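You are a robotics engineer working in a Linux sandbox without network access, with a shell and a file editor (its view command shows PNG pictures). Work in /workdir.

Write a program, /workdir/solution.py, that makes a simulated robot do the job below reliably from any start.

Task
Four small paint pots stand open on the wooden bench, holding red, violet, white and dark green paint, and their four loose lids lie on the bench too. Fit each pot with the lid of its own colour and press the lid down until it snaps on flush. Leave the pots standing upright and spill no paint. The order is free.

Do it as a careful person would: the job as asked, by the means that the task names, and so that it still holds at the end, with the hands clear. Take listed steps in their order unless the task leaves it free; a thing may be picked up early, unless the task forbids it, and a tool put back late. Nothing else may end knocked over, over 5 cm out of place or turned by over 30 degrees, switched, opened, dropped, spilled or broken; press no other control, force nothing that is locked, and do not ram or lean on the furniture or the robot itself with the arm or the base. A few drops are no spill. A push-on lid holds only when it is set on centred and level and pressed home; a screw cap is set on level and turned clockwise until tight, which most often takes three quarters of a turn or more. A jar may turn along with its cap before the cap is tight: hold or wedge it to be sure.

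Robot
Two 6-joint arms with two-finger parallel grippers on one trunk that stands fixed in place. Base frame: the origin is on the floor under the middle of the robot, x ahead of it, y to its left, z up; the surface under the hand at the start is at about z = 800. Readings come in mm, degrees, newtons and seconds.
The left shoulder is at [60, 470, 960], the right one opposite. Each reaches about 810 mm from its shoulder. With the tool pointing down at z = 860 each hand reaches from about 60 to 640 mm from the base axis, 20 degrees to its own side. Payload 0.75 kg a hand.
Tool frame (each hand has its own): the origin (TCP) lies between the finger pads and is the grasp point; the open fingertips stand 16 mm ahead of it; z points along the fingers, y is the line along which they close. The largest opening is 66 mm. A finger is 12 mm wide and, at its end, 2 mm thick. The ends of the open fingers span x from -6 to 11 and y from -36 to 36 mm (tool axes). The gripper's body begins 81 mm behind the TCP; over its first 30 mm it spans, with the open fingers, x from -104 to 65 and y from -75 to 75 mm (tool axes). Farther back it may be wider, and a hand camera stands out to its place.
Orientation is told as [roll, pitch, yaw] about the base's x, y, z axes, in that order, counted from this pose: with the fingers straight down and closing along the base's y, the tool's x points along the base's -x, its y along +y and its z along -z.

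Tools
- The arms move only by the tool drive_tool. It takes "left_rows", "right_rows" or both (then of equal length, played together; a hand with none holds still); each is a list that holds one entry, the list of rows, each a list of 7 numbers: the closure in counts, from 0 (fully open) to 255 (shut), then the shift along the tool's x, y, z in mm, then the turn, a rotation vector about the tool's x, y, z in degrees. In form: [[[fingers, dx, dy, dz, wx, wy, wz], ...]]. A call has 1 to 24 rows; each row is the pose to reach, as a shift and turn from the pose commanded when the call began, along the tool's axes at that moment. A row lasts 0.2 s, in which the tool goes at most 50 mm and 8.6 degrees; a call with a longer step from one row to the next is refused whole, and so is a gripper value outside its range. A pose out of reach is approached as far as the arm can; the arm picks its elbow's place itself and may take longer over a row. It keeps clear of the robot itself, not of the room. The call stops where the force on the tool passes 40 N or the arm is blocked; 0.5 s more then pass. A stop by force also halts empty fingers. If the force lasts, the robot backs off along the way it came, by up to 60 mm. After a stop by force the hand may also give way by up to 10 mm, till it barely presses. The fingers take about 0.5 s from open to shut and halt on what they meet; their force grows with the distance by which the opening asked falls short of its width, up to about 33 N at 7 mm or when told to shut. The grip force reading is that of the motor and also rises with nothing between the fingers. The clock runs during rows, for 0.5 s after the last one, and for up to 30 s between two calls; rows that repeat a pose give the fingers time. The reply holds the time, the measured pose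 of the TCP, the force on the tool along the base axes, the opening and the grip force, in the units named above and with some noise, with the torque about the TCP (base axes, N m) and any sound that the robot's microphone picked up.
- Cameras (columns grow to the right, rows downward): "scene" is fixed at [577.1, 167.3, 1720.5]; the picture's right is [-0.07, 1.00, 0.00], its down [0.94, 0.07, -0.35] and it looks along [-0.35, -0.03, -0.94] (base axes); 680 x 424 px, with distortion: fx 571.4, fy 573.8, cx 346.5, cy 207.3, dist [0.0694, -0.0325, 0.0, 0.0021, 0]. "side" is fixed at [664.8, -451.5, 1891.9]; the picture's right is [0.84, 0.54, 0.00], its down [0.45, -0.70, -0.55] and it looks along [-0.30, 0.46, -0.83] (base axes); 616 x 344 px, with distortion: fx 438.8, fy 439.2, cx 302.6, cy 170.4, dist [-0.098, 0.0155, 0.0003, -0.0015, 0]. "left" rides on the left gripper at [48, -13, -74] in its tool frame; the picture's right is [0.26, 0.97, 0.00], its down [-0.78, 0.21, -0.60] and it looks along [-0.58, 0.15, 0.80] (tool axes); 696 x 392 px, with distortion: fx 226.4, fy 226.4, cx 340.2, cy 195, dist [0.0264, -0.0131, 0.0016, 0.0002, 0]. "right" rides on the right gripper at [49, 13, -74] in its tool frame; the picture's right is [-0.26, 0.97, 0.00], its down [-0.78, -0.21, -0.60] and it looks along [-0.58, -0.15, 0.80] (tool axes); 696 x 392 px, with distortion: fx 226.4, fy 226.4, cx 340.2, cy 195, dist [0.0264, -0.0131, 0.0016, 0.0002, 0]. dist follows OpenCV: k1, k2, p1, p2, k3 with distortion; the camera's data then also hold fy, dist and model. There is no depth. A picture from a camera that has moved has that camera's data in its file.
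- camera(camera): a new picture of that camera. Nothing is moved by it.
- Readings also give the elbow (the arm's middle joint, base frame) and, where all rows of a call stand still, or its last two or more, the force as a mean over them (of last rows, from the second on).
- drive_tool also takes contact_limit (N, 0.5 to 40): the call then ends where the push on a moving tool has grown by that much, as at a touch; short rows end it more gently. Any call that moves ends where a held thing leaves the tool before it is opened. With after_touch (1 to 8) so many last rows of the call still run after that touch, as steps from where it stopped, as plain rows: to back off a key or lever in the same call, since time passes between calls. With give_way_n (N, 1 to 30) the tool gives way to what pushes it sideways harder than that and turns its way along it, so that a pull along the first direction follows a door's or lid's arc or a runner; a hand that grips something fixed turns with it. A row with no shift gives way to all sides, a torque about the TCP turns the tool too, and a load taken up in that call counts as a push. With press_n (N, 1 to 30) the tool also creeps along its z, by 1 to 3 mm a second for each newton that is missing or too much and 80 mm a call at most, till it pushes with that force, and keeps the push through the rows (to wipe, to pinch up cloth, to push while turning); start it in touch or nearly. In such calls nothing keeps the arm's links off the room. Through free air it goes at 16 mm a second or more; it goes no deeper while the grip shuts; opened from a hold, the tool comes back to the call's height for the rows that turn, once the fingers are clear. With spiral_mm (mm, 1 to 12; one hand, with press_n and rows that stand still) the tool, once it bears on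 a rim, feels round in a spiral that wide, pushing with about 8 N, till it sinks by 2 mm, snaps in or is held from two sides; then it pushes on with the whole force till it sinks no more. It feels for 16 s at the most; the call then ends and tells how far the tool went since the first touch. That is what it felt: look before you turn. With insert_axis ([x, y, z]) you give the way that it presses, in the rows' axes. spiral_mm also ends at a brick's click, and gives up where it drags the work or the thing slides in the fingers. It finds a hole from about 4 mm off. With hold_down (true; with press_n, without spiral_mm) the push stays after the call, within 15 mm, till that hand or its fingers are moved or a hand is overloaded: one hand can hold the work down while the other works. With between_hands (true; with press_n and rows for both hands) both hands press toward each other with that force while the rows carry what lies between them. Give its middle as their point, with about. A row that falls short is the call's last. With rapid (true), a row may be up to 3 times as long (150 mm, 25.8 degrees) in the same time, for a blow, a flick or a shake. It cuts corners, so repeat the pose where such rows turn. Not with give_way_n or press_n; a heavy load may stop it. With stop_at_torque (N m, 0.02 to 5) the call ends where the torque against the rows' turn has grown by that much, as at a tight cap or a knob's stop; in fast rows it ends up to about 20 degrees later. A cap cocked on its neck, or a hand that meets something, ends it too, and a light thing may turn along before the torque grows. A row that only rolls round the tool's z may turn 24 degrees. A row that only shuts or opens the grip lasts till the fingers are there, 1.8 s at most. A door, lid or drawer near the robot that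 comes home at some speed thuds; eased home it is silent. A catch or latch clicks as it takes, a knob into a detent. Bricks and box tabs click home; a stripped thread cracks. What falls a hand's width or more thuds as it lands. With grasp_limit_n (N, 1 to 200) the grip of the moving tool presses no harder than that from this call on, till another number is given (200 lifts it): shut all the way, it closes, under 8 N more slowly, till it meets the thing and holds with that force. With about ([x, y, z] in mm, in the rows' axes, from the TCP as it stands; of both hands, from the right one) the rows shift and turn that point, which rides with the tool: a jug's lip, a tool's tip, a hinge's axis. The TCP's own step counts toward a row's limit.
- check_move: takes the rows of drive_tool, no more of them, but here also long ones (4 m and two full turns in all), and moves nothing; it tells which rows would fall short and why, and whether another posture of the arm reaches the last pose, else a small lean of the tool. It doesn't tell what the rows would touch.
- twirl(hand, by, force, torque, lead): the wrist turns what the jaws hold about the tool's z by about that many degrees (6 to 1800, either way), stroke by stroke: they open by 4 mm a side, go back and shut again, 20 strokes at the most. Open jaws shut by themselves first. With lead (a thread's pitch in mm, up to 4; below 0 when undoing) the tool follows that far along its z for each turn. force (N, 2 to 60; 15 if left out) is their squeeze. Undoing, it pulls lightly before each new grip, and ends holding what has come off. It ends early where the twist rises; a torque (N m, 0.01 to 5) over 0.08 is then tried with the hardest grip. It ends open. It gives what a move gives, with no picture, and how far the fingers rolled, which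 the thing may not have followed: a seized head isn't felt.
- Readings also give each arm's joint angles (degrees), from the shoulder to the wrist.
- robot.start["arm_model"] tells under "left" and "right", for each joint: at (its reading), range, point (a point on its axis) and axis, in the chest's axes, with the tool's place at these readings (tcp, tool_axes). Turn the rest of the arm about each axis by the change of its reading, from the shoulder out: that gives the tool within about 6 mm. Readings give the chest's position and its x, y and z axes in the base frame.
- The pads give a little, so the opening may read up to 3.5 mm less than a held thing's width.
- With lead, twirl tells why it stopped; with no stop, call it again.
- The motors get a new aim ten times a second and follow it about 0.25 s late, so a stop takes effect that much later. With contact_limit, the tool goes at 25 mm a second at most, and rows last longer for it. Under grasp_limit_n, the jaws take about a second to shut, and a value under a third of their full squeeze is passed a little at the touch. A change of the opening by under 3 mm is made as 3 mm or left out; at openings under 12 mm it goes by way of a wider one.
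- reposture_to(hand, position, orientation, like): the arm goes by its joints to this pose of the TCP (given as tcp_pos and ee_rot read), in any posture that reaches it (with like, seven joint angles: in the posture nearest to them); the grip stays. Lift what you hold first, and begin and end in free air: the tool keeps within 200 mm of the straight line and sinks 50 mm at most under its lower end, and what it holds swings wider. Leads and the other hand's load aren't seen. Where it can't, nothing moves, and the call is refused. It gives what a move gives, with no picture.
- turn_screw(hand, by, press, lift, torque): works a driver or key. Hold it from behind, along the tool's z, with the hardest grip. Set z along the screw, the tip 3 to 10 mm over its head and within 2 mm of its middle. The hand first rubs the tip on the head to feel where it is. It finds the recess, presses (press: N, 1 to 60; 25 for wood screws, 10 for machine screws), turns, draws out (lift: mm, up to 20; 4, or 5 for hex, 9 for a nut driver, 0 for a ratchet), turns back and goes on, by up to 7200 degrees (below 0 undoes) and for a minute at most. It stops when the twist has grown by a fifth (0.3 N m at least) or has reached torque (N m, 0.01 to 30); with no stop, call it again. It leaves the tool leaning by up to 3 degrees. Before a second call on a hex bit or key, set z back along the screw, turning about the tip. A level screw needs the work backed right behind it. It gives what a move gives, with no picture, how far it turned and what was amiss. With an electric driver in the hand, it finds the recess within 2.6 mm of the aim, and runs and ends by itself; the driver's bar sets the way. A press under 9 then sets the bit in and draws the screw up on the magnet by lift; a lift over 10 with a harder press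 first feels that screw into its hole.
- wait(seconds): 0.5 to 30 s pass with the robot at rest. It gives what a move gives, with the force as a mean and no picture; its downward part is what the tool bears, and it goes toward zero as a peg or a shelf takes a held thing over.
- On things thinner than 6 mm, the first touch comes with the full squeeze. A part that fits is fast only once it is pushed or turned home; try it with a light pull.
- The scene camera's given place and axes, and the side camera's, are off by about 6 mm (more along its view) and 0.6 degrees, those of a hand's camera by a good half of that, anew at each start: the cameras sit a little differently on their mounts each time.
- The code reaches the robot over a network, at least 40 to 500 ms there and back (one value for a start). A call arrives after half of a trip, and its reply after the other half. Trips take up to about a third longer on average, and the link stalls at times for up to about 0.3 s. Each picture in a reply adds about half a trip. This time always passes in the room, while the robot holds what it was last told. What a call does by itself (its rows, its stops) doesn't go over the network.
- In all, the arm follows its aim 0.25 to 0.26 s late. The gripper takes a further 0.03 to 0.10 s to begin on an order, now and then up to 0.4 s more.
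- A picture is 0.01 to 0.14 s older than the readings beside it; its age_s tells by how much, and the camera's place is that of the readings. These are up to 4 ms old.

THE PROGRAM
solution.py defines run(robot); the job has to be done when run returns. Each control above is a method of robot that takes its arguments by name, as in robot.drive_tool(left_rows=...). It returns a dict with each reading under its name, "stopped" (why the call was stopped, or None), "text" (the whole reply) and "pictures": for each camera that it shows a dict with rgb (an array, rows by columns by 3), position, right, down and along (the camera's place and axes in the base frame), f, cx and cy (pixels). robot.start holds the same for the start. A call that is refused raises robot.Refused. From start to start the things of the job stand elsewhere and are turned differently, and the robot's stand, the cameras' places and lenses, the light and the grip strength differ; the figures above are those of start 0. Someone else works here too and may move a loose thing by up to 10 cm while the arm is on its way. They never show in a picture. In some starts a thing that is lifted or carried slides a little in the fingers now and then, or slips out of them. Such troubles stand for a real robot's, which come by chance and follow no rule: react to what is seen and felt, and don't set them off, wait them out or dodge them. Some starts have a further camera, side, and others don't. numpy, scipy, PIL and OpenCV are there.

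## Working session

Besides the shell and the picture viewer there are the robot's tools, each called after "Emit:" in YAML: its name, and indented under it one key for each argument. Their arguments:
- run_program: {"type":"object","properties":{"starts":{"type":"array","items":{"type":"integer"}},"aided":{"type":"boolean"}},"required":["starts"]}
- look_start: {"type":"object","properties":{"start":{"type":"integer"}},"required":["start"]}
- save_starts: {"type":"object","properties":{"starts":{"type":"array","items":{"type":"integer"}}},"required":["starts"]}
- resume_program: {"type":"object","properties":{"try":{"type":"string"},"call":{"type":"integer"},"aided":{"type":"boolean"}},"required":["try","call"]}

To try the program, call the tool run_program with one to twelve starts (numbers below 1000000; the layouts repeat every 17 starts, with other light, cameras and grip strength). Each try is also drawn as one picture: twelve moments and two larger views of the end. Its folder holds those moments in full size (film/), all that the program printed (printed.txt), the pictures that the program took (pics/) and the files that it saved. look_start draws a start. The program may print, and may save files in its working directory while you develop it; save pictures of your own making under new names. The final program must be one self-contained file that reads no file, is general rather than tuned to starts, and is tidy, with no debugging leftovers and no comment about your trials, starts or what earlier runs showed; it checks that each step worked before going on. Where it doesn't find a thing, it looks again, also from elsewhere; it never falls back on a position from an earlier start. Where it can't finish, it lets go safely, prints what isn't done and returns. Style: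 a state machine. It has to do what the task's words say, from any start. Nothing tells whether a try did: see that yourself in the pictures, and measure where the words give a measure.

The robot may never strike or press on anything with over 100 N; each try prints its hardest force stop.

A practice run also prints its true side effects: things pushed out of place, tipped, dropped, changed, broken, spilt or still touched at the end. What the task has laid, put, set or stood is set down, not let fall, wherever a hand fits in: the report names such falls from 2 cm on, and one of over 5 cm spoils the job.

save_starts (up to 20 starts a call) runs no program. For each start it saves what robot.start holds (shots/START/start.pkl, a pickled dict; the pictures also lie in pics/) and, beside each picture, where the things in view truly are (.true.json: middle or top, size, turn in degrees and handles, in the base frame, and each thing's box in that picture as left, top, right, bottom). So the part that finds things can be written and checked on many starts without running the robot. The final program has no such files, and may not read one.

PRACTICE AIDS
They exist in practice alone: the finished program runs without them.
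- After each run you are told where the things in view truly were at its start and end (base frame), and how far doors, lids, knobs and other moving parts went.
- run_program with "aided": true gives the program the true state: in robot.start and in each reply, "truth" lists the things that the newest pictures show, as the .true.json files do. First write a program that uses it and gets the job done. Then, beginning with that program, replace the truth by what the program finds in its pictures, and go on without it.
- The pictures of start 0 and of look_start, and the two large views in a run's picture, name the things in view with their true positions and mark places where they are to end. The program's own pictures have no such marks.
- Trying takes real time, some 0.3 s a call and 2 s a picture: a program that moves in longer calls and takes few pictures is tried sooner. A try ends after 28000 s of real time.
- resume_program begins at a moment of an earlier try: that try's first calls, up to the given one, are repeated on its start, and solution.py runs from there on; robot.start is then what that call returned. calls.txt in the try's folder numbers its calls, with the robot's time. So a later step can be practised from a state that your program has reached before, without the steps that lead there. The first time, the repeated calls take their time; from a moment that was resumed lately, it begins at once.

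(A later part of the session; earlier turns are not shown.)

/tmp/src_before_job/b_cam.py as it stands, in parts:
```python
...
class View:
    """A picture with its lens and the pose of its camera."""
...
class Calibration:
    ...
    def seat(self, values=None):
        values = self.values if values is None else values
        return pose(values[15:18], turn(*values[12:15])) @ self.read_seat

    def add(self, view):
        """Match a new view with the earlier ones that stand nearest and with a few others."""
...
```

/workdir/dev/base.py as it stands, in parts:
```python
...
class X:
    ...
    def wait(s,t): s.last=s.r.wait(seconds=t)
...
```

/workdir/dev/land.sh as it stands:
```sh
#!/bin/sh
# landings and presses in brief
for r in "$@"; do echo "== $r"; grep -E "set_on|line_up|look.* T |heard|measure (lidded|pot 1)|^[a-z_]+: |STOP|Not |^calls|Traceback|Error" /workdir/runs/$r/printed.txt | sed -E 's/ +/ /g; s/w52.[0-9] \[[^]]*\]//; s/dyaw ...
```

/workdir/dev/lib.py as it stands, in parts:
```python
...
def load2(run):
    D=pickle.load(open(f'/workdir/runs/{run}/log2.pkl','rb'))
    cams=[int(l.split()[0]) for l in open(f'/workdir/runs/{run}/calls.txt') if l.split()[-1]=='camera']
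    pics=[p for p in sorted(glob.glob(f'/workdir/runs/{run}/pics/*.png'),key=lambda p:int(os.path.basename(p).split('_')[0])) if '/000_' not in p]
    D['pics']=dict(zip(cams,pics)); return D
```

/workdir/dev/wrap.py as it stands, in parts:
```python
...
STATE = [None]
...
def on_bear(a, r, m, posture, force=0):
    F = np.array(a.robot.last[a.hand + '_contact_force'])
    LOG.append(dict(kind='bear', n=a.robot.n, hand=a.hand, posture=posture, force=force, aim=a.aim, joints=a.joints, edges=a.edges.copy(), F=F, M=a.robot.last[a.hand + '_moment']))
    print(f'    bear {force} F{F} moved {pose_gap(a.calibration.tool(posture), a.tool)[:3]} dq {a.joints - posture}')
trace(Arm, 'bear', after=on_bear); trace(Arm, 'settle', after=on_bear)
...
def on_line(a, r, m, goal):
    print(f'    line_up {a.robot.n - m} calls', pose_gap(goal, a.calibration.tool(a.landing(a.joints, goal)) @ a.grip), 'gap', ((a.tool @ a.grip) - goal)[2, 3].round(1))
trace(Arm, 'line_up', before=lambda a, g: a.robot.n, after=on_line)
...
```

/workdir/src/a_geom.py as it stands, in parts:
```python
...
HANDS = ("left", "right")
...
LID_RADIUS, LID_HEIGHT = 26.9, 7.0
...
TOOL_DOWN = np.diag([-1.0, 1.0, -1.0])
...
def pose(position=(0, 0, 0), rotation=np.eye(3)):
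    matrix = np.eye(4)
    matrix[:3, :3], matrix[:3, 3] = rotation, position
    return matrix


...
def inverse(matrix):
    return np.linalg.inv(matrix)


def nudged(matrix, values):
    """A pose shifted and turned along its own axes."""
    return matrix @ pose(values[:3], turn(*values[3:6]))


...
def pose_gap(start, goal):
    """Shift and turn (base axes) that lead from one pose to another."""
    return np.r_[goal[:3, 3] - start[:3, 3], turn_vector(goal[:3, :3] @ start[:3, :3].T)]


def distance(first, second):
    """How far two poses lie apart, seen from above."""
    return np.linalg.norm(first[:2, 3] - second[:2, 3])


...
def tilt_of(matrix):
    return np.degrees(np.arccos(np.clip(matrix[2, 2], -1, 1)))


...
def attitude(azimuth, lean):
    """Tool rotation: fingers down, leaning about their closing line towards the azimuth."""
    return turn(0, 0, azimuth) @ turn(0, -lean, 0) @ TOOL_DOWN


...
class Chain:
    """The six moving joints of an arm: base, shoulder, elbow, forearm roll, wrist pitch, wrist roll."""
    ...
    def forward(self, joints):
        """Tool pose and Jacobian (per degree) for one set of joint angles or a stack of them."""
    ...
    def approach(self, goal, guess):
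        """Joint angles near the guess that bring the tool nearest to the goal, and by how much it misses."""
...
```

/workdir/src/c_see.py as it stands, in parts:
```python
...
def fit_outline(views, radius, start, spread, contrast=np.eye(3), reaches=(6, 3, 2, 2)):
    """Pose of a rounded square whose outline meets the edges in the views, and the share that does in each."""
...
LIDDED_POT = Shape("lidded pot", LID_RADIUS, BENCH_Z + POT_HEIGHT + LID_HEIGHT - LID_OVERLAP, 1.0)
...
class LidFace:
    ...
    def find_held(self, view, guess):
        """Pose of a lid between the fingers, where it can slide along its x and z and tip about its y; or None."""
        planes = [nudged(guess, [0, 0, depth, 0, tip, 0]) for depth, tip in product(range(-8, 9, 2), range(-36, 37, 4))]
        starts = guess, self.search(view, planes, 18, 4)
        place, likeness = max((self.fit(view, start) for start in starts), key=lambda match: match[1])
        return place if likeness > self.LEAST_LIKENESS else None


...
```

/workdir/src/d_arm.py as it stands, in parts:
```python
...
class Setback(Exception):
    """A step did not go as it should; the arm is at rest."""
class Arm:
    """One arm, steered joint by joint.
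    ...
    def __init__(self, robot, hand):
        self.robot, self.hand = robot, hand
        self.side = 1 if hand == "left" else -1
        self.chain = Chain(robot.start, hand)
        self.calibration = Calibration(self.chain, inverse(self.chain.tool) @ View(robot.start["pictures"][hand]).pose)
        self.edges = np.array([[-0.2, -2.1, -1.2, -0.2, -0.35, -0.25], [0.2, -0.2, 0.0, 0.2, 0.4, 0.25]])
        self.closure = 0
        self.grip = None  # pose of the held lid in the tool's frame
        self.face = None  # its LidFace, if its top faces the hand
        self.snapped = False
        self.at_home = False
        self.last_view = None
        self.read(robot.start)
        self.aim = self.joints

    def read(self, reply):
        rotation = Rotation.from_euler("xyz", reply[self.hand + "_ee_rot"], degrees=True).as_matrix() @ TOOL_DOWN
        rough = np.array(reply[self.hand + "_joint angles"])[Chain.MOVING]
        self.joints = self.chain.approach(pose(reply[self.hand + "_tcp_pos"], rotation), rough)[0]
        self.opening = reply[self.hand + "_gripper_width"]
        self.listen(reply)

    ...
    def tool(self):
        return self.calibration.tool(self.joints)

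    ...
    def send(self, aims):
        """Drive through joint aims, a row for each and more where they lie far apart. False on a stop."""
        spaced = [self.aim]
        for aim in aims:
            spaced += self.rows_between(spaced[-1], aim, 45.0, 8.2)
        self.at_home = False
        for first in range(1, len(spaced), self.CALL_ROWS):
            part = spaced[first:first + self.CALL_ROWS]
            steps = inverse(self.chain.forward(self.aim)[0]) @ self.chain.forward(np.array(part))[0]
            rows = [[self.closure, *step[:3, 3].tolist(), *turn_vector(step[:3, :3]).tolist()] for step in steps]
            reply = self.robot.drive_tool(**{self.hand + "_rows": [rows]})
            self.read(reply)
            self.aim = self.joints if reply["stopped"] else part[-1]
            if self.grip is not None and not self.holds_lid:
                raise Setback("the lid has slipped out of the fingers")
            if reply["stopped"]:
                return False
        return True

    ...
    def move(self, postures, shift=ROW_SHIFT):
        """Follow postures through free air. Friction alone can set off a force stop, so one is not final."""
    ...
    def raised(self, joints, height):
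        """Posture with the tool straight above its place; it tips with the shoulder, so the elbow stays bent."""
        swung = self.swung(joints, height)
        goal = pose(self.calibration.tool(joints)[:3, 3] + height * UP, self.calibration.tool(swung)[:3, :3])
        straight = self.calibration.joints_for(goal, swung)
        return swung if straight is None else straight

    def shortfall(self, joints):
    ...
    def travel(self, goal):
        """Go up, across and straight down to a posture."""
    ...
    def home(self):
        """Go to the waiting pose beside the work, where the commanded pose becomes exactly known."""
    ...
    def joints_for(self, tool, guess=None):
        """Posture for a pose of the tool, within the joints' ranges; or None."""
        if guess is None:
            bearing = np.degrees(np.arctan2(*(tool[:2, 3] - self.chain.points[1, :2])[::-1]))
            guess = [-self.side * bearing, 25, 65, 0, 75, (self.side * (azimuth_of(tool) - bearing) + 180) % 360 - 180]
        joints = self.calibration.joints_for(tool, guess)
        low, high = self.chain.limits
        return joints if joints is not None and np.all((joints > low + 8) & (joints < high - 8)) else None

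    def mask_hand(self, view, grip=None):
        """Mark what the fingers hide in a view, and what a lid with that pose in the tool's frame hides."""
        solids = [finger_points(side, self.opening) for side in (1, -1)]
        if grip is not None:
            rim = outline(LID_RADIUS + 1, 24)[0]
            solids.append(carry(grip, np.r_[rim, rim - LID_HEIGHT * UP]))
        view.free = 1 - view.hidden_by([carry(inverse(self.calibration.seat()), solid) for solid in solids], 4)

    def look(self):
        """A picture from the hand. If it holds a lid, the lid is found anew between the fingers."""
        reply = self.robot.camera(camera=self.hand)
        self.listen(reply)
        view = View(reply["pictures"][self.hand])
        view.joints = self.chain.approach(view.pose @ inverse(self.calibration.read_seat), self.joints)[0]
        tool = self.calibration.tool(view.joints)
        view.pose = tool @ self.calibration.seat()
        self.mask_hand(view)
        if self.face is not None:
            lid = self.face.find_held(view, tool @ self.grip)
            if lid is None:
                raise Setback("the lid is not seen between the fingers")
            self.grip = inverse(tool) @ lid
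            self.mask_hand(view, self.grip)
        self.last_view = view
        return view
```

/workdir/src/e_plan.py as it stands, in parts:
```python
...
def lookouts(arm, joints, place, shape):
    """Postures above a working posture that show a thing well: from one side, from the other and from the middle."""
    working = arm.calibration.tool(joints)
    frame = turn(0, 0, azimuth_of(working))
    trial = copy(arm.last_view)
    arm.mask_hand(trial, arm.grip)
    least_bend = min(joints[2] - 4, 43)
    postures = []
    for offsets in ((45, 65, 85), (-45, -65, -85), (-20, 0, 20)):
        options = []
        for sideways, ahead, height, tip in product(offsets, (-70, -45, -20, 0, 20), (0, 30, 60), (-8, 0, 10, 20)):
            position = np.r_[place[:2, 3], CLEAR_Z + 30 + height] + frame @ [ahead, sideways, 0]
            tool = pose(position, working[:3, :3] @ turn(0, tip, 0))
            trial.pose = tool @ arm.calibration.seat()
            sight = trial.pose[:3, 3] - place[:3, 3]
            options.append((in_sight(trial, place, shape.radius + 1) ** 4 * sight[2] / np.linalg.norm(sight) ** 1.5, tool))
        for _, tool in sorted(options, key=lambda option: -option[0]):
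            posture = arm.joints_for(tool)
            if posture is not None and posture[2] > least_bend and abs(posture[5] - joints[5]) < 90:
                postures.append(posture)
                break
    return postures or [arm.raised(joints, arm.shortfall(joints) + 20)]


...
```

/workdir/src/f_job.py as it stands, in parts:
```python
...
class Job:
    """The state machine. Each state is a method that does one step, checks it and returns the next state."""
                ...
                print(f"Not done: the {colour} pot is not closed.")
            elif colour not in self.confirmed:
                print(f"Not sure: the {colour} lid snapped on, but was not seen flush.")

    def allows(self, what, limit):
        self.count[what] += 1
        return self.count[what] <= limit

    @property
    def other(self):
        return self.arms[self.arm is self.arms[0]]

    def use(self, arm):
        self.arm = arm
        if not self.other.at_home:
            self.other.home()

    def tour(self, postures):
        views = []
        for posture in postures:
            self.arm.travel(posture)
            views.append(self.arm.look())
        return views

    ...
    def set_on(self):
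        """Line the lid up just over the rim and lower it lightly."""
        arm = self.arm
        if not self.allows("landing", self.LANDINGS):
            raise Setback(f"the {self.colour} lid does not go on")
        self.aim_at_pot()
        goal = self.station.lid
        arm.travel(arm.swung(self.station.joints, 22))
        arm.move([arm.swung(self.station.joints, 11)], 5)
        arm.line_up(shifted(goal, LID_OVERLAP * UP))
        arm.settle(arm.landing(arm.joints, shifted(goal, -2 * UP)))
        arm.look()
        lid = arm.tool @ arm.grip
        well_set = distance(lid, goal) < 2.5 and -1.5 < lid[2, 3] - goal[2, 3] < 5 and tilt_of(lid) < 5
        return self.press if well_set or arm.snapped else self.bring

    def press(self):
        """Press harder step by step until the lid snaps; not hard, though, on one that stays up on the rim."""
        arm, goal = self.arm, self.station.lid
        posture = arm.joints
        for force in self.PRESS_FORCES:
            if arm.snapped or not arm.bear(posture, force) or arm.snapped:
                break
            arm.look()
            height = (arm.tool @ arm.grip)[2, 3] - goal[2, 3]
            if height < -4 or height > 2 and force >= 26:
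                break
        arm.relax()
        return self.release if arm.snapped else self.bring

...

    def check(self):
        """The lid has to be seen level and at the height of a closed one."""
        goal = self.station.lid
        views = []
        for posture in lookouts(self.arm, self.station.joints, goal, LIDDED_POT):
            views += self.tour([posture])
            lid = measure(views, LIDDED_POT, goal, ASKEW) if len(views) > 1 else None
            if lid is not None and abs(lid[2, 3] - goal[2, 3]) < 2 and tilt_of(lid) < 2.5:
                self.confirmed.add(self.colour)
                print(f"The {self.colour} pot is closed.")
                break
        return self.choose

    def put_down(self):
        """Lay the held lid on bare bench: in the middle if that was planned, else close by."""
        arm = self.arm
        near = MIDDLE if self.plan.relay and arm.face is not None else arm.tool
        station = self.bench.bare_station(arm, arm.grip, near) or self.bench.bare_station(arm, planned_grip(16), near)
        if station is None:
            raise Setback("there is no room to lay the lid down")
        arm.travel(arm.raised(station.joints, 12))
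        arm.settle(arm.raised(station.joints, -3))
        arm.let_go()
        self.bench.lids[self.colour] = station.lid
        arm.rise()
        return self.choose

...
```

View /tmp/c.png

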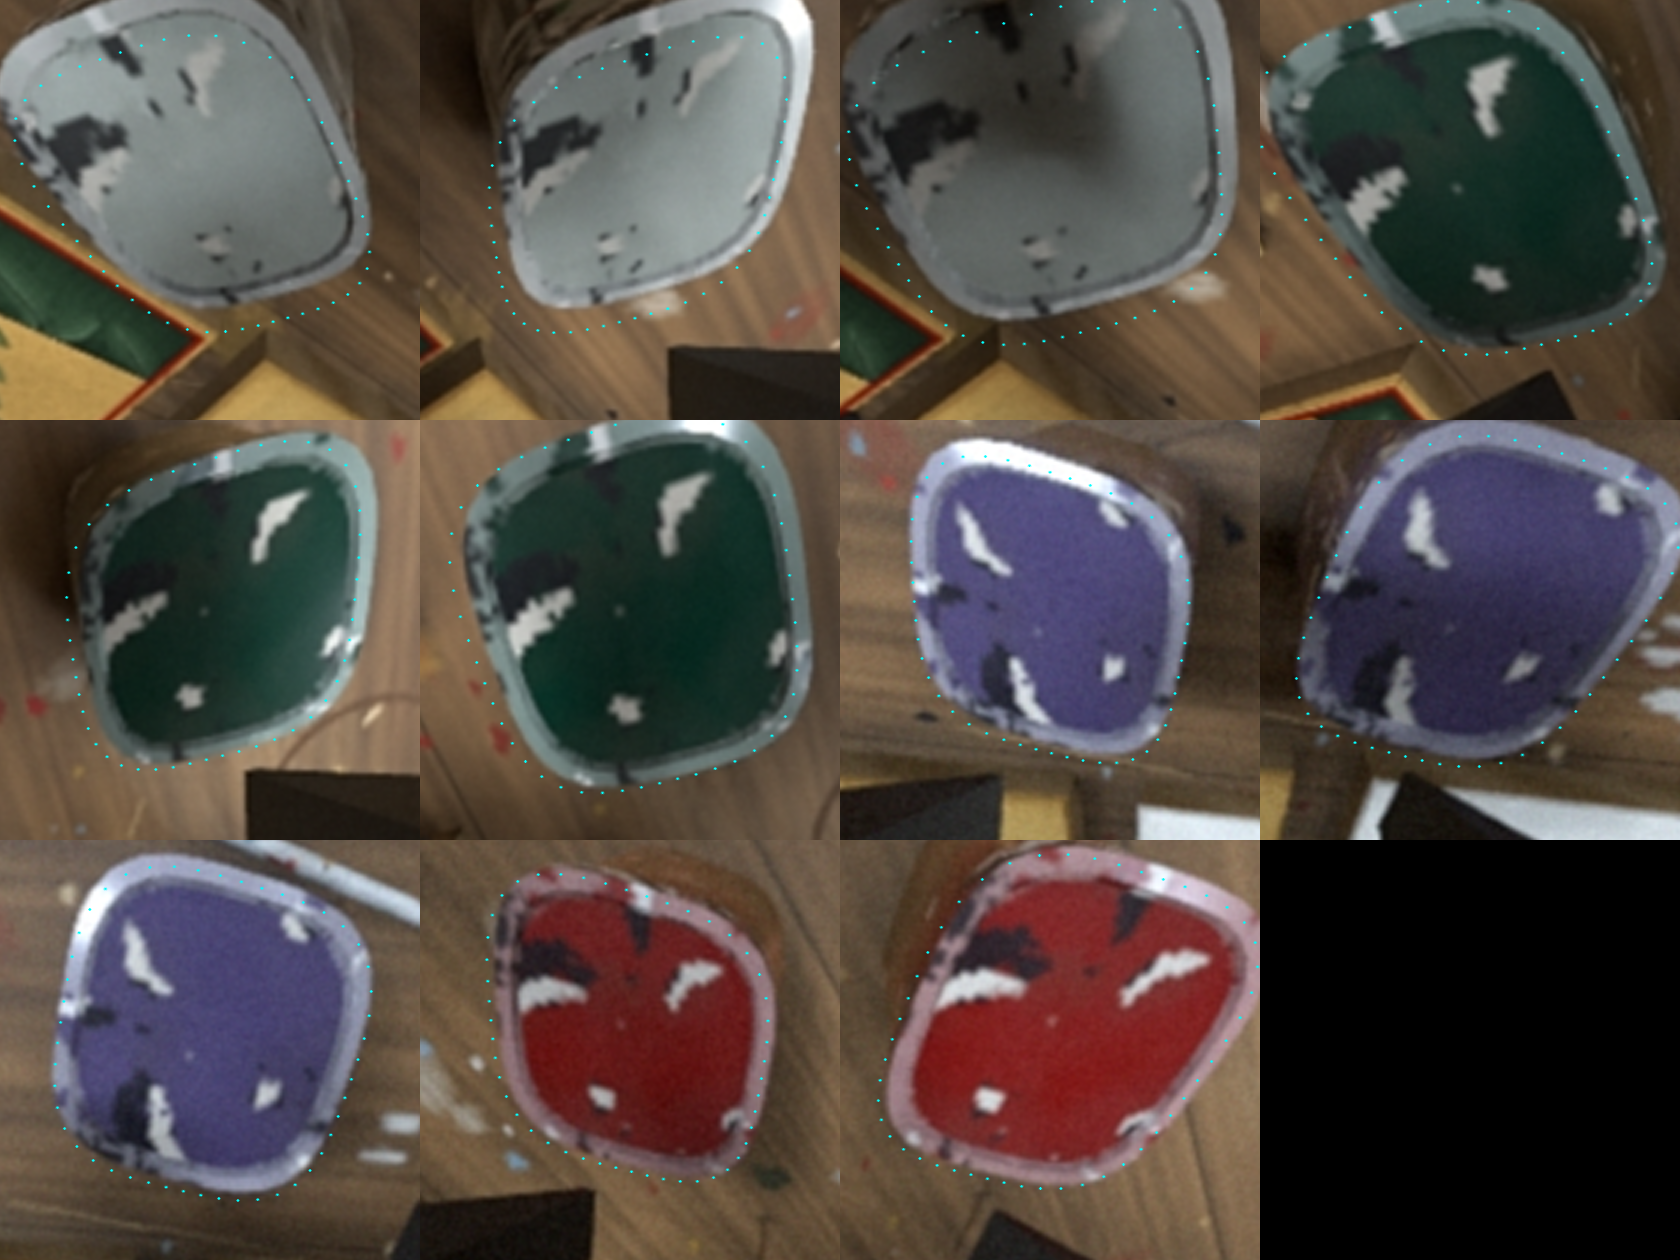

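```bash
cd /workdir/dev; cat > t24.py <<'EOF'
from lib import *
for run in sys.argv[1:]:
    D=load2(run); ch={h:Chain(D['start'],h) for h in HANDS}; last={}; prev={}
    for e in D['log']:
        if e['kind']=='send': last[e['hand']]=e
        if e['kind']=='look' and e['state'] in ('grasp','bring','set_on','press'):
            h=e['hand']; s=last[h]; q=e['view']['joints']; d=pose_gap(ch[h].forward(s['joints'])[0],ch[h].forward(q)[0])
            print(e['n'],h[0],f"{e['state']:7s}",'dq',(q-s['joints']).round(2),'d',d[:3].round(1),'aim-q',(s['aim']-s['joints']).round(2))
EOF
python3 t24.py 020_start0 | head -40; sed -n 60,80p ../runs/020_start0/calls.txt
```

```text
56 r grasp   dq [ 0.01 -0.07 -0.    0.03  0.02 -0.01] d [-0.1  0.1  0.6] aim-q [ 0.02 -1.11 -0.62 -0.19 -0.01  0.03]
60 r grasp   dq [-0.04 -0.11  0.04  0.08 -0.   -0.1 ] d [ 0.1 -0.2  0.7] aim-q [-0.04 -0.62 -0.3  -0.07 -0.18 -0.05]
63 r bring   dq [ 0.08  0.1  -0.29  0.09  0.18  0.03] d [-0.6  1.1  0.6] aim-q [-0.02 -1.73 -0.37  0.23 -0.25 -0.3 ]
70 r set_on  dq [ 0.06  0.12 -0.37  0.06  0.37  0.07] d [-0.5  0.8  0.6] aim-q [-0.02 -1.14 -0.56  0.09 -0.14 -0.07]
72 r press   dq [ 0.05  0.2  -0.49  0.04  0.31  0.11] d [-0.   1.1  0.5] aim-q [-0.    0.85  0.11 -0.09  0.92  0.03]
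74 r press   dq [ 0.07  0.2  -0.5   0.09  0.36  0.06] d [-0.3  1.3  0.6] aim-q [ 0.02  1.67  0.57 -0.17  1.01  0.21]
97 r grasp   dq [-0.04 -0.01 -0.25  0.06  0.13 -0.05] d [0.5 0.6 1.5] aim-q [ 0.03 -1.1  -0.89 -0.14 -0.02  0.26]
101 r grasp   dq [-0.05  0.   -0.03  0.1  -0.03 -0.09] d [0.2 0.1 0.1] aim-q [ 0.01 -0.7  -1.27  0.06  0.52 -0.06]
104 r bring   dq [ 0.14  0.15 -0.19  0.01  0.14  0.13] d [-0.8  1.2 -0.5] aim-q [ 0.16 -1.38 -0.52  0.07  0.25  0.05]
109 r set_on  dq [ 0.13  0.1  -0.25 -0.02  0.19  0.17] d [-0.4  1.2  0.3] aim-q [ 0.02 -1.   -0.42  0.05  0.07  0.02]
111 r press   dq [ 0.18  0.12 -0.26 -0.03  0.2   0.17] d [-0.7  1.5  0.2] aim-q [ 0.    0.65 -0.02  0.06  0.62  0.02]
113 r press   dq [ 0.17  0.15 -0.32 -0.04  0.19  0.24] d [-0.5  1.6  0.2] aim-q [-0.01  1.3   0.48 -0.04  0.7   0.28]
137 l grasp   dq [ 0.19  0.1  -0.22 -0.02  0.15  0.24] d [-0.  -1.4  0.2] aim-q [ 0.06 -0.72 -0.47  0.04 -0.13 -0.06]
141 l grasp   dq [ 0.24  0.09 -0.18  0.06  0.04  0.21] d [-0.2 -1.9  0.1] aim-q [-0.02 -0.38 -0.4   0.1  -0.19 -0.15]
144 l bring   dq [ 0.01  0.13 -0.27 -0.03  0.17  0.06] d [ 0.5 -0.3  0.2] aim-q [ 0.08 -1.48 -0.37 -0.11 -0.09  0.11]
156 l set_on  dq [ 0.    0.01 -0.11 -0.01  0.09 -0.  ] d [ 0.2 -0.2  0.4] aim-q [ 0.02 -0.75 -0.44 -0.02  0.09 -0.12]
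158 l press   dq [ 0.01  0.04 -0.18 -0.01  0.19  0.04] d [ 0.2 -0.2  0.5] aim-q [ 0.    0.83  0.11  0.2   0.06 -0.01]
160 l press   dq [ 0.02  0.01 -0.09 -0.    0.1   0.04] d [ 0.  -0.2  0.3] aim-q [0.01 1.41 0.55 0.21 0.1  0.01]
183 l grasp   dq [ 0.05  0.03 -0.07  0.07  0.01  0.02] d [-0.1 -0.6  0.1] aim-q [ 0.02 -1.34 -0.24  0.18 -0.15 -0.05]
187 l grasp   dq [-0.03 -0.03  0.02  0.02 -0.05 -0.02] d [0.2 0.  0.2] aim-q [-0.05 -0.74 -0.34  0.06 -0.36  0.13]
190 l bring   dq [-0.02 -0.16  0.1  -0.02  0.02  0.  ] d [-0.5  0.3  0.6] aim-q [-0.02 -1.23 -0.02  0.17 -0.13  0.01]
197 l set_on  dq [-0.06 -0.14  0.15  0.01 -0.01 -0.05] d [-0.6  0.5  0.3] aim-q [-0.03 -0.63 -0.25  0.02 -0.07  0.12]
199 l press   dq [-0.05 -0.14  0.14  0.03 -0.01 -0.14] d [-0.6  0.4  0.3] aim-q [ 0.    0.57  0.19  0.11 -0.08 -0.15]
201 l press   dq [-0.07 -0.15  0.16  0.03 -0.02 -0.13] d [-0.6  0.5  0.3] aim-q [-0.01  1.02  0.55  0.13 -0.04 -0.17]
60 123.8 s camera
61 127.6 s drive_tool
62 131.4 s drive_tool
63 131.6 s camera
64 135.5 s drive_tool
65 137.5 s drive_tool
66 139.2 s drive_tool
67 140.8 s drive_tool
68 142.3 s drive_tool
69 144.5 s drive_tool
70 144.8 s camera
71 147.8 s drive_tool
72 148.0 s camera
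73 151.0 s drive_tool
74 151.2 s camera
75 154.2 s drive_tool
76 155.6 s drive_tool
77 157.1 s drive_tool
78 159.2 s drive_tool
79 162.1 s drive_tool
80 162.3 s camera
```

```bash
cd /workdir; mkdir -p /tmp/keep; cp solution.py /tmp/keep/sol020.py; cat src/a_geom.py src/b_cam.py src/c_see.py src/d_arm.py > solution.py; cat >> solution.py <<'EOF'
np.set_printoptions(precision=2, suppress=True, linewidth=220)
def run(robot):
    a = Arm(robot, "left"); a.home()
    def show(tag):
        r = robot.wait(seconds=0.5); a.read(r)
        v = View(robot.camera(camera="left")["pictures"]["left"])
        T = a.chain.forward(a.joints)[0]; C = v.pose @ inverse(a.calibration.read_seat)
        J = a.chain.forward(np.array(r["left_joint angles"])[Chain.MOVING])[0]
        print(tag, r["t"], T[:3, 3].round(1), "cam-tcp", pose_gap(T, C), "joints-tcp", pose_gap(T, J))
    a.travel(a.joints_for(pose((400, 250, 950), attitude(-30, 0))))
    for i in range(8):
        show("still"); robot.wait(seconds=4)
    for i in range(12):
        a.move([a.joints_for(pose((400, 250 - 12 * i, 950), attitude(-30, 0)))]); show("line")
    for i in range(4):
        a.move([a.joints_for(pose((400, 118 + 44 * i, 950), attitude(-30, 0)))]); show("back")
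EOF
```

```text
(no output)
```

Emit:
run_program:
  starts: [0]
  aided: true

```text
start 0: the program ran to its end; ended at 105 s after 74 calls; force stops 0; side effects: none; picture: runs/021_start0/film.png
truly, at the start (base frame, mm): red paint pot middle [411.0, 381.0, 830.0], turned -138.0 degrees; violet paint pot middle [467.0, 197.0, 830.0], turned 81.0 degrees; white paint pot middle [472.0, 10.0, 830.0], turned 154.0 degrees; dark green paint pot middle [460.0, -117.0, 830.0], turned -94.0 degrees; white pot lid middle [370.0, -90.0, 804.0], turned -90.0 degrees; dark green pot lid middle [370.0, 30.0, 804.0], turned -90.0 degrees; red pot lid middle [370.0, 150.0, 804.0], turned -90.0 degrees; violet pot lid middle [370.0, 270.0, 804.0], turned -90.0 degrees; agate burnisher middle [518.0, -210.0, 806.0], turned 90.0 degrees; fine brush middle [436.0, 242.0, 803.0], turned -105.0 degrees; varnish brush middle [547.0, -223.0, 806.0], turned 90.0 degrees; bole brush middle [575.0, -220.0, 805.0], turned 90.0 degrees; finished olive panel middle [615.0, -15.0, 809.0], turned -92.0 degrees; flat gesso brush middle [625.0, -220.0, 808.0], turned 90.0 degrees; gilded panel middle [615.0, 125.0, 809.0], turned -89.0 degrees; gesso lid middle [725.0, -140.0, 858.0], turned -90.0 degrees
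truly, at the end (base frame, mm): red paint pot middle [411.0, 381.0, 830.0], turned -138.0 degrees; violet paint pot middle [467.0, 197.0, 830.0], turned 81.0 degrees; white paint pot middle [472.0, 10.0, 830.0], turned 154.0 degrees; dark green paint pot middle [460.0, -117.0, 830.0], turned -94.0 degrees; violet pot lid middle [370.0, 270.0, 804.0], turned -90.0 degrees; fine brush middle [436.0, 242.0, 803.0], turned -105.0 degrees; red pot lid middle [370.0, 150.0, 804.0], turned -90.0 degrees; white pot lid middle [370.0, -90.0, 804.0], turned -90.0 degrees; gessoed panel middle [615.0, 265.0, 809.0], turned -91.0 degrees; dark green pot lid middle [370.0, 30.0, 804.0], turned -90.0 degrees; gilded panel middle [615.0, 125.0, 809.0], turned -89.0 degrees; bare lime panel middle [615.0, 405.0, 809.0], turned -88.0 degrees; agate burnisher middle [518.0, -210.0, 806.0], turned 90.0 degrees; varnish brush middle [547.0, -223.0, 806.0], turned 90.0 degrees; bole brush middle [575.0, -220.0, 805.0], turned 90.0 degrees; finished olive panel middle [615.0, -15.0, 809.0], turned -92.0 degrees
31.5 [402.2 248.5 954.1] cam-tcp [ 0.27 -0.5   0.23  0.01  0.02 -0.04] joints-tcp [ 0.11 -0.42 -0.12 -0.    0.05 -0.1 ]
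still 37.8 [402.3 248.5 954.2] cam-tcp [ 0.08 -0.49  0.23  0.02  0.02 -0.04] joints-tcp [ 0.19 -0.15 -0.22  0.08  0.   -0.03]
still 44.2 [402.3 248.5 954.3] cam-tcp [ 0.08 -0.48  0.13  0.03  0.02 -0.05] joints-tcp [ 0.19 -0.15 -0.32  0.08  0.   -0.03]
still 50.4 [402.3 248.5 954.3] cam-tcp [ 0.09 -0.47  0.13  0.03  0.01 -0.05] joints-tcp [-0.1   0.04 -0.32  0.13  0.08 -0.03]
line 58.1 [400.9 249.9 950.7] cam-tcp [ 0.36 -0.53  0.34 -0.02 -0.05 -0.04] joints-tcp [ 0.07 -0.51  0.07 -0.03 -0.04 -0.07]
line 61.1 [400.5 237.9 952.5] cam-tcp [ 0.16 -0.73  0.03 -0.05 -0.05 -0.03] joints-tcp [-0.07 -0.14 -0.36  0.02  0.05 -0.07]
line 64.3 [399.7 225.1 951.5] cam-tcp [ 0.02 -0.66  0.51 -0.07 -0.02 -0.04] joints-tcp [ 0.16 -0.22  0.48 -0.04 -0.03 -0.07]
line 67.4 [400.8 213.  950.4] cam-tcp [ 0.25 -0.58  0.1   0.   -0.04 -0.02] joints-tcp [ 0.09 -0.29  0.34 -0.03 -0.03 -0.05]
line 70.5 [400.1 202.1 950.4] cam-tcp [ 0.17 -0.56  0.47 -0.06  0.01  0.02] joints-tcp [ 0.17  0.04  0.17  0.03  0.01 -0.03]
line 73.5 [400.2 189.6 949.8] cam-tcp [ 0.54 -0.8   0.43 -0.06  0.02 -0.05] joints-tcp [ 0.26 -0.67  0.94 -0.14 -0.08 -0.05]
line 76.5 [399.6 177.6 951.5] cam-tcp [ 0.31 -0.89  0.21 -0.06 -0.02  0.01] joints-tcp [ 0.45 -0.06 -0.15 -0.06 -0.02  0.03]
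line 79.5 [400.9 166.2 950.3] cam-tcp [ 0.46 -0.5   0.37 -0.07  0.03 -0.02] joints-tcp [ 0.13  0.14  0.08 -0.02  0.11 -0.03]
line 82.6 [400.6 154.5 950.2] cam-tcp [ 0.29 -0.66  0.2   0.02  0.04 -0.02] joints-tcp [ 0.03 -0.36 -0.21  0.01  0.07 -0.05]
line 85.6 [399.5 142.6 951.4] cam-tcp [ 0.13 -0.7   0.37 -0.03 -0.03 -0.03] joints-tcp [-0.1  -0.5   0.88 -0.08 -0.07 -0.11]
line 88.6 [398.8 131.4 949.4] cam-tcp [ 0.28 -0.65  0.25 -0.01 -0.02  0.04] joints-tcp [ 0.15 -0.78  0.8  -0.12 -0.08  0.05]
line 91.7 [398.8 118.2 949.2] cam-tcp [ 0.32 -0.68  0.32 -0.01  0.02 -0.01] joints-tcp [-0.13 -0.3  -0.09  0.06  0.07 -0.01]
back 94.8 [399.7 117.1 949.2] cam-tcp [ 0.35 -0.34  0.3  -0.01  0.03  0.02] joints-tcp [ 0.41 -0.46  0.1  -0.   -0.06 -0.07]
back 98.0 [401.  162.7 949.7] cam-tcp [ 0.31 -0.83  0.44 -0.04 -0.02 -0.04] joints-tcp [ 0.27  0.05 -0.03  0.06  0.02 -0.07]
back 101.4 [400.3 207.  948.5] cam-tcp [ 0.46 -0.65  0.36 -0.01 -0.02 -0.01] joints-tcp [ 0.28  0.2   0.29 -0.02 -0.06 -0.  ]
back 104.7 [400.1 249.4 948.9] cam-tcp [ 0.4  -0.76  0.48 -0.01 -0.01 -0.  ] joints-tcp [-0.01  0.17  0.37  0.03  0.04  0.06]
```

```bash
cd /workdir; dev/land.sh 020_start2 020_start4 | grep -v "measure\|line_up"; grep -h -A1 "heard: snap" runs/020_*/printed.txt | grep bear | cut -c1-80
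```

```text
== 020_start2
[63] set_on white right (0, 0.2, '') c0.3 q[ 45. 47. 53. -0. 80. -59.]
 look 75 lid-goal [-0.61 -0.79 4.44 -0.27 -0.54 0.02] grip [-1.3 0.5 1. 0.2 -0.9 1.5]  T [0. 0.] z 864 tilt 1 pot [451, -81, 830] 0
 look 77 lid-goal [-1.31 -1.61 1.4 -0.61 -0.19 -0. ] grip [-1.3 0.5 0.9 0.4 -0.8 1.5]  T [0. 0.] z 861 tilt 0 pot [451, -82, 830] 0
 heard: snap
[105] set_on dark green right (0, 0.4, '') c0 q[ 31. 21. 99. 0. 60. -52.]
 look 110 lid-goal [-0.06 0.27 4.04 0.19 -0.32 -0.18] grip [-0.6 0.5 0.7 0.1 -0.6 -0.4]  T [0. 0.] z 864 tilt 1 pot [423, -256, 830] 0
 look 112 lid-goal [-0.88 -0.14 0.91 0.1 -0.21 0.01] grip [-0.5 0.4 0.6 -0.1 -0.7 -0.2]  T [-1. 0.] z 861 tilt 1 pot [423, -256, 830] 0
 heard: snap
[142] set_on violet left (8, 0.4, '') c0 q[ 43. 43. 60. 4. 73. -48.]
 look 147 lid-goal [-0.06 -0.04 0.77 -2.45 -0.57 -0. ] grip [ 1. 0.5 -0.8 0.6 -3.6 -0.1]  T [0. 0.] z 861 tilt 1 pot [452, 78, 830] 0
 look 149 lid-goal [-0.37 0.19 0.51 -1.5 -0.47 -0.07] grip [ 1. 0.5 -0.8 0.5 -2.7 -0.1]  T [0. 0.] z 861 tilt 0 pot [452, 78, 830] 0
 heard: snap
[177] set_on red left (0, 0.9, '') c0 q[19. 23. 95. -2. 64. 19.]
 look 184 lid-goal [-1.31 0.41 0.98 -0.36 -1.51 0.05] grip [-1.2 0.6 -4. -0.1 -2.5 2.5]  T [0. 0.] z 861 tilt 1 pot [464, 331, 830] 0
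 look 186 lid-goal [-1.34 0.36 0.76 -0.32 -0.84 0.08] grip [-1.2 0.5 -3.8 -0.1 -1.7 2.5]  T [0. 0.] z 861 tilt 0 pot [464, 331, 830] 0
 look 188 lid-goal [-1.71 0.68 0.81 -0.24 -0.63 0.05] grip [-1.3 0.5 -3.8 -0.1 -1.6 2.5]  T [0. 0.] z 861 tilt 0 pot [464, 331, 830] 0
 heard: snap
calls 197 real 501 {('pick', 'white'): 1, ('pick', 'dark green'): 1, ('pick', 'violet'): 1, ('pick', 'red'): 1}
== 020_start4
[63] set_on dark green right (0, 0, '') c0 q[30. 21. 99. -1. 60. 26.]
 look 72 lid-goal [ 0.31 -0.57 3.65 0.2 0.03 -0.14] grip [ 1. 1.2 -0. 0.3 -0.4 -0.1]  T [ 0. -1.] z 864 tilt 0 pot [425, -259, 830] 0
 look 74 lid-goal [ 0.29 -0.53 3.63 0.19 -0.19 -0.07] grip [ 0.9 1.2 0. 0.3 -0.6 -0. ]  T [ 0. -1.] z 864 tilt 0 pot [425, -259, 830] 0
 look 76 lid-goal [ 0.3 -0.35 3.34 0.64 -0.27 -0.17] grip [ 0.9 1.2 0.3 0.6 -0.8 -0. ]  T [ 0. -1.] z 863 tilt 1 pot [425, -259, 830] 0
 heard: snap
[105] set_on red left (0, 0.5, '') c0 q[ 27. 11. 113. -0. 58. 1.]
 look 114 lid-goal [-0.72 0.54 0.53 -0.47 -0.41 -0.06] grip [-0.7 1.1 -0.6 -0.2 -1. 0.1]  T [0. 0.] z 861 tilt 1 pot [375, 309, 830] 0
 look 116 lid-goal [-0.47 0.52 0.39 -0.41 -0.34 -0.07] grip [-0.7 1.1 -0.6 -0.2 -0.9 0.1]  T [0. 0.] z 861 tilt 0 pot [375, 309, 830] 0
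 look 118 lid-goal [-0.25 0.45 0.45 -0.38 -0.08 -0.12] grip [-0.7 1.1 -0.6 -0.3 -0.6 0. ]  T [0. 0.] z 861 tilt 0 pot [375, 309, 830] 0
 heard: snap
[148] set_on violet left (0, 1.3, '') c0 q[ 34. 37. 70. -0. 74. -10.]
 look 154 lid-goal [ 0.57 0.18 -0.16 -0.05 -0.27 -0.22] grip [ 0.5 1.3 -1.1 0. 0.1 -0.3]  T [-1. 1.] z 861 tilt 0 pot [481, 185, 830] 0
 look 156 lid-goal [ 0.83 0.36 -0.4 -0.26 -0.29 -0.27] grip [ 0.6 1.3 -1.1 -0.2 -0. -0.3]  T [-1. 1.] z 861 tilt 0 pot [481, 185, 830] 0
 heard: snap
[203] set_on white left (16, 0.9, '') c0 q[ 45. 37. 72. 4. 57. -12.]
 look 213 lid-goal [ 0.2 0.43 0.21 -1.44 -1.31 0.13] grip [-0.2 1.6 -1.7 -0.1 -2.3 -0. ]  T [0. 0.] z 861 tilt 2 pot [442, 60, 830] 0
 look 215 lid-goal [-0.04 1.12 -0.16 -0.18 -0.49 0.11] grip [-0.3 1.6 -1.5 -0.2 -0.9 -0.1]  T [0. 0.] z 861 tilt 0 pot [442, 60, 830] 0
 heard: snap
calls 224 real 535 {('pick', 'dark green'): 1, ('pick', 'red'): 1, ('pick', 'violet'): 1, ('pick', 'white'): 2}
    bear 20 F[-4.2 -5.  17.3] moved [-3.28 -3.99 -7.29] dq [-0.04  0.3   0.48  0
    bear 20 F[12.   8.4 20.6] moved [-1.71 -1.54 -4.73] dq [ 0.08  0.2   0.55 -0
    bear 20 F[ 7.  -3.9 20.1] moved [-1.39  0.9  -5.38] dq [-0.05  0.4   0.4   0
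    bear 20 F[ 9.9 -2.6 22.5] moved [-0.59  0.32 -1.39] dq [-0.05  0.    0.32  0
    bear 14 F[ 2.4  1.9 15.5] moved [-0.8 -1.  -3.8] dq [-0.02  0.05  0.65  0.02
    bear 14 F[-1.3 -1.2 12.4] moved [-0.99 -0.59 -4.19] dq [ 0.02  0.35  0.35 -0
    bear 14 F[11.3 -9.5 21. ] moved [ 0.02  0.41 -1.48] dq [-0.08  0.01  0.28  0
    bear 20 F[ 2.5  0.2 21.2] moved [-0.11  0.21 -1.21] dq [ 0.02  0.09  0.11 -0
    bear 20 F[ 2.4  1.8 16.4] moved [-1.21 -1.11 -5.01] dq [-0.07  0.51  0.28  0
    bear 20 F[ 6.7 -1.9 23.8] moved [ 0.51  0.41 -1.2 ] dq [-0.09  0.17  0.02 -0
    bear 14 F[ 2.8 -1.9 18.8] moved [ 0.3   0.3  -0.99] dq [-0.01 -0.    0.2  -0
    bear 14 F[ 4.8 -3.9 17.4] moved [-0.09  0.89 -1.32] dq [-0.04  0.07  0.11 -0
    bear 20 F[-1.2 -0.5 20.9] moved [-0.19  0.41 -1.71] dq [-0.05  0.13  0.2  -0
    bear 14 F[10.3 -6.7 17.1] moved [-0.09  0.2  -3.1 ] dq [-0.    0.24  0.16 -0
    bear 20 F[ 4.3 -4.8 20.7] moved [-2.43  2.58 -4.3 ] dq [-0.04  0.06  0.31  0
    bear 26 F[ 5.3 -4.5 25. ] moved [-3.39  3.69 -9.12] dq [ 0.01  0.32  0.94 -0
```

```bash
cd /workdir; python3 - <<'EOF'
def sub(path, old, new, n=1):
    s=open(path).read(); assert s.count(old)==n,(path,old,s.count(old)); open(path,'w').write(s.replace(old,new))
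p='src/d_arm.py'
s=open(p).read()
s=s.replace('self.calibration.tool(view.joints)','@@V').replace('self.calibration.tool(','self.tool_at(').replace('@@V','self.calibration.tool(view.joints)')
open(p,'w').write(s)
sub(p,'''    @property
    def tool(self):
''','''    def tool_at(self, joints):
        return self.calibration.tool(joints + self.bias)

    @property
    def tool(self):
''')
sub(p,'''        self.closure = 0
''','''        self.bias = np.zeros(6)  # by how much the camera's given place differs from the arm's readings, in joint angles
        self.closure = 0
''')
sub(p,'''        straight = self.calibration.joints_for(goal, swung)
        return swung if straight is None else straight
''','''        straight = self.joints_for(goal, swung)
        return swung if straight is None else straight
''')
sub(p,'''        joints = self.calibration.joints_for(tool, guess)
        low, high = self.chain.limits
        return joints if joints''','''        joints = self.calibration.joints_for(tool, guess)
        low, high = self.chain.limits
        return joints - self.bias if joints''')
sub(p,'''            if self.grip is not None and not self.holds_lid:
                raise Setback("the lid has slipped out of the fingers")
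''','')
sub(p,'''            self.read(reply)
            self.aim = self.joints if reply["stopped"] else part[-1]
''','''            self.aim = self.joints_in(reply) if reply["stopped"] else part[-1]
            self.read(reply)
''')
a=open(p).read(); i=a.index('    def read(self'); j=a.index('    def tool_at')
a=a[:i]+'''    def joints_in(self, reply):
        """Joint angles from the tool's pose in a reply, which is told more finely than they are."""
        rotation = Rotation.from_euler("xyz", reply[self.hand + "_ee_rot"], degrees=True).as_matrix() @ TOOL_DOWN
        rough = np.array(reply[self.hand + "_joint angles"])[Chain.MOVING]
        return self.chain.approach(pose(reply[self.hand + "_tcp_pos"], rotation), rough)[0]

    def read(self, reply):
        self.joints = self.joints_in(reply)
        self.opening = reply[self.hand + "_gripper_width"]
        if self.grip is not None:
            self.listen(reply)
            if not self.holds_lid:
                raise Setback("the lid has slipped out of the fingers")

    def listen(self, reply):
        self.snapped |= any("heard" in line and "snap" in line for line in reply["text"].splitlines())

'''+a[j:]
open(p,'w').write(a)
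sub(p,'''        """A picture from the hand. If it holds a lid, the lid is found anew between the fingers."""
        reply = self.robot.camera(camera=self.hand)
        self.listen(reply)
''','''        """A picture from the hand at rest. If it holds a lid, the lid is found anew between the fingers."""
        self.read(self.robot.wait(seconds=0.5))
        reply = self.robot.camera(camera=self.hand)
''')
sub(p,'''        tool = self.calibration.tool(view.joints)
        view.pose = tool @ self.calibration.seat()
        self.mask_hand(view)
        if self.face is not None:
            lid = self.face.find_held(view, tool @ self.grip)
''','''        self.bias = view.joints - self.joints
        view.pose = self.tool @ self.calibration.seat()
        self.mask_hand(view)
        if self.face is not None:
            self.listen(reply)
            lid = self.face.find_held(view, self.tool @ self.grip)
''')
sub(p,'self.grip = inverse(tool) @ lid','self.grip = inverse(self.tool) @ lid')
sub('src/e_plan.py','working = arm.calibration.tool(joints)','working = arm.tool_at(joints)')
p='src/f_job.py'
a=open(p).read(); i=a.index('    def check(self'); j=a.index('    def put_down')
a=a[:i]+'''    def check(self):
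        """The lid has to be seen level and at the height of a closed one, from here or from elsewhere."""
        arm, goal = self.arm, self.station.lid
        for posture in [None, *lookouts(arm, arm.joints, goal, LIDDED_POT)]:
            view = arm.look() if posture is None else self.tour([posture])[0]
            lid = recognise(self.bench.faces[self.colour], view, goal, 10)[1]
            if lid is not None and abs(lid[2, 3] - goal[2, 3]) < 1.8 and tilt_of(lid) < 2.5:
                self.confirmed.add(self.colour)
                print(f"The {self.colour} pot is closed.")
                break
        return self.choose

'''+a[j:]
open(p,'w').write(a)
sub(p,'''        well_set = distance(lid, goal) < 2.5 and -1.5 < lid[2, 3] - goal[2, 3] < 5 and tilt_of(lid) < 5
        return self.press if well_set or arm.snapped else self.bring
''','''        height = lid[2, 3] - goal[2, 3]
        centred = distance(lid, goal) < (2.5 if height < 2 else 0.9 + 0.2 * self.count["landing"])
        return self.press if arm.snapped or centred and -1.5 < height < 5 and tilt_of(lid) < 5 else self.bring
''')
sub(p,'height > 2 and force >= 26','height > 2 and force >= 17 + self.count["landing"]')
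sub('dev/wrap.py','a.calibration.tool(posture)','a.tool_at(posture)')
sub('dev/wrap.py','a.calibration.tool(a.landing','a.tool_at(a.landing')
EOF
cat > dev/flip.py <<'EOF'
# ======== development hook: lay the first lids down upside down
FLIPS = {}
_rec = recognise; _grasp = Job.grasp
def grasp_hook(self):
    nxt = _grasp(self)
    if self.colour not in FLIPS and len(FLIPS) < NFLIP:
        FLIPS[self.colour] = 1; self.arm.face = None; FAKE[0] = True
        return self.turn_over
    return nxt
FAKE = [False]; NFLIP = 2
grasp_hook.__name__ = 'grasp'; Job.grasp = grasp_hook
def recognise(faces, view, guess, reach):
    r = _rec(faces, view, guess, reach)
    if not (FAKE[0] and STATE[0] == 'turn_over'): return r
    steps = np.arange(-reach, reach + 1, 6.0) if reach > 10 else [0]
    fits = [fit_outline([view], LID_RADIUS, nudged(guess, [x, y, z, 0, 0, 0]), [9, 9, 8, 2, 2, 4]) for x in steps for y in steps for z in ((-10, 0, 10) if reach > 10 else (0,))]
    place, share = max(fits, key=lambda f: f[1][0]); print('    FAKE', share, pose_gap(guess, place))
    return faces[0], place
_look = Arm.look
def look_hook(self):
    if FAKE[0] and self.face is not None: self.face = None; FAKE[0] = False
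    return _look(self)
Arm.look = look_hook
EOF
cat dev/wrap.py dev/flip.py > /tmp/w.py; dev/mk.sh /tmp/w.py; grep -n "calibration.tool" src/d_arm.py
```

```text
56:        return self.calibration.tool(joints + self.bias)
```

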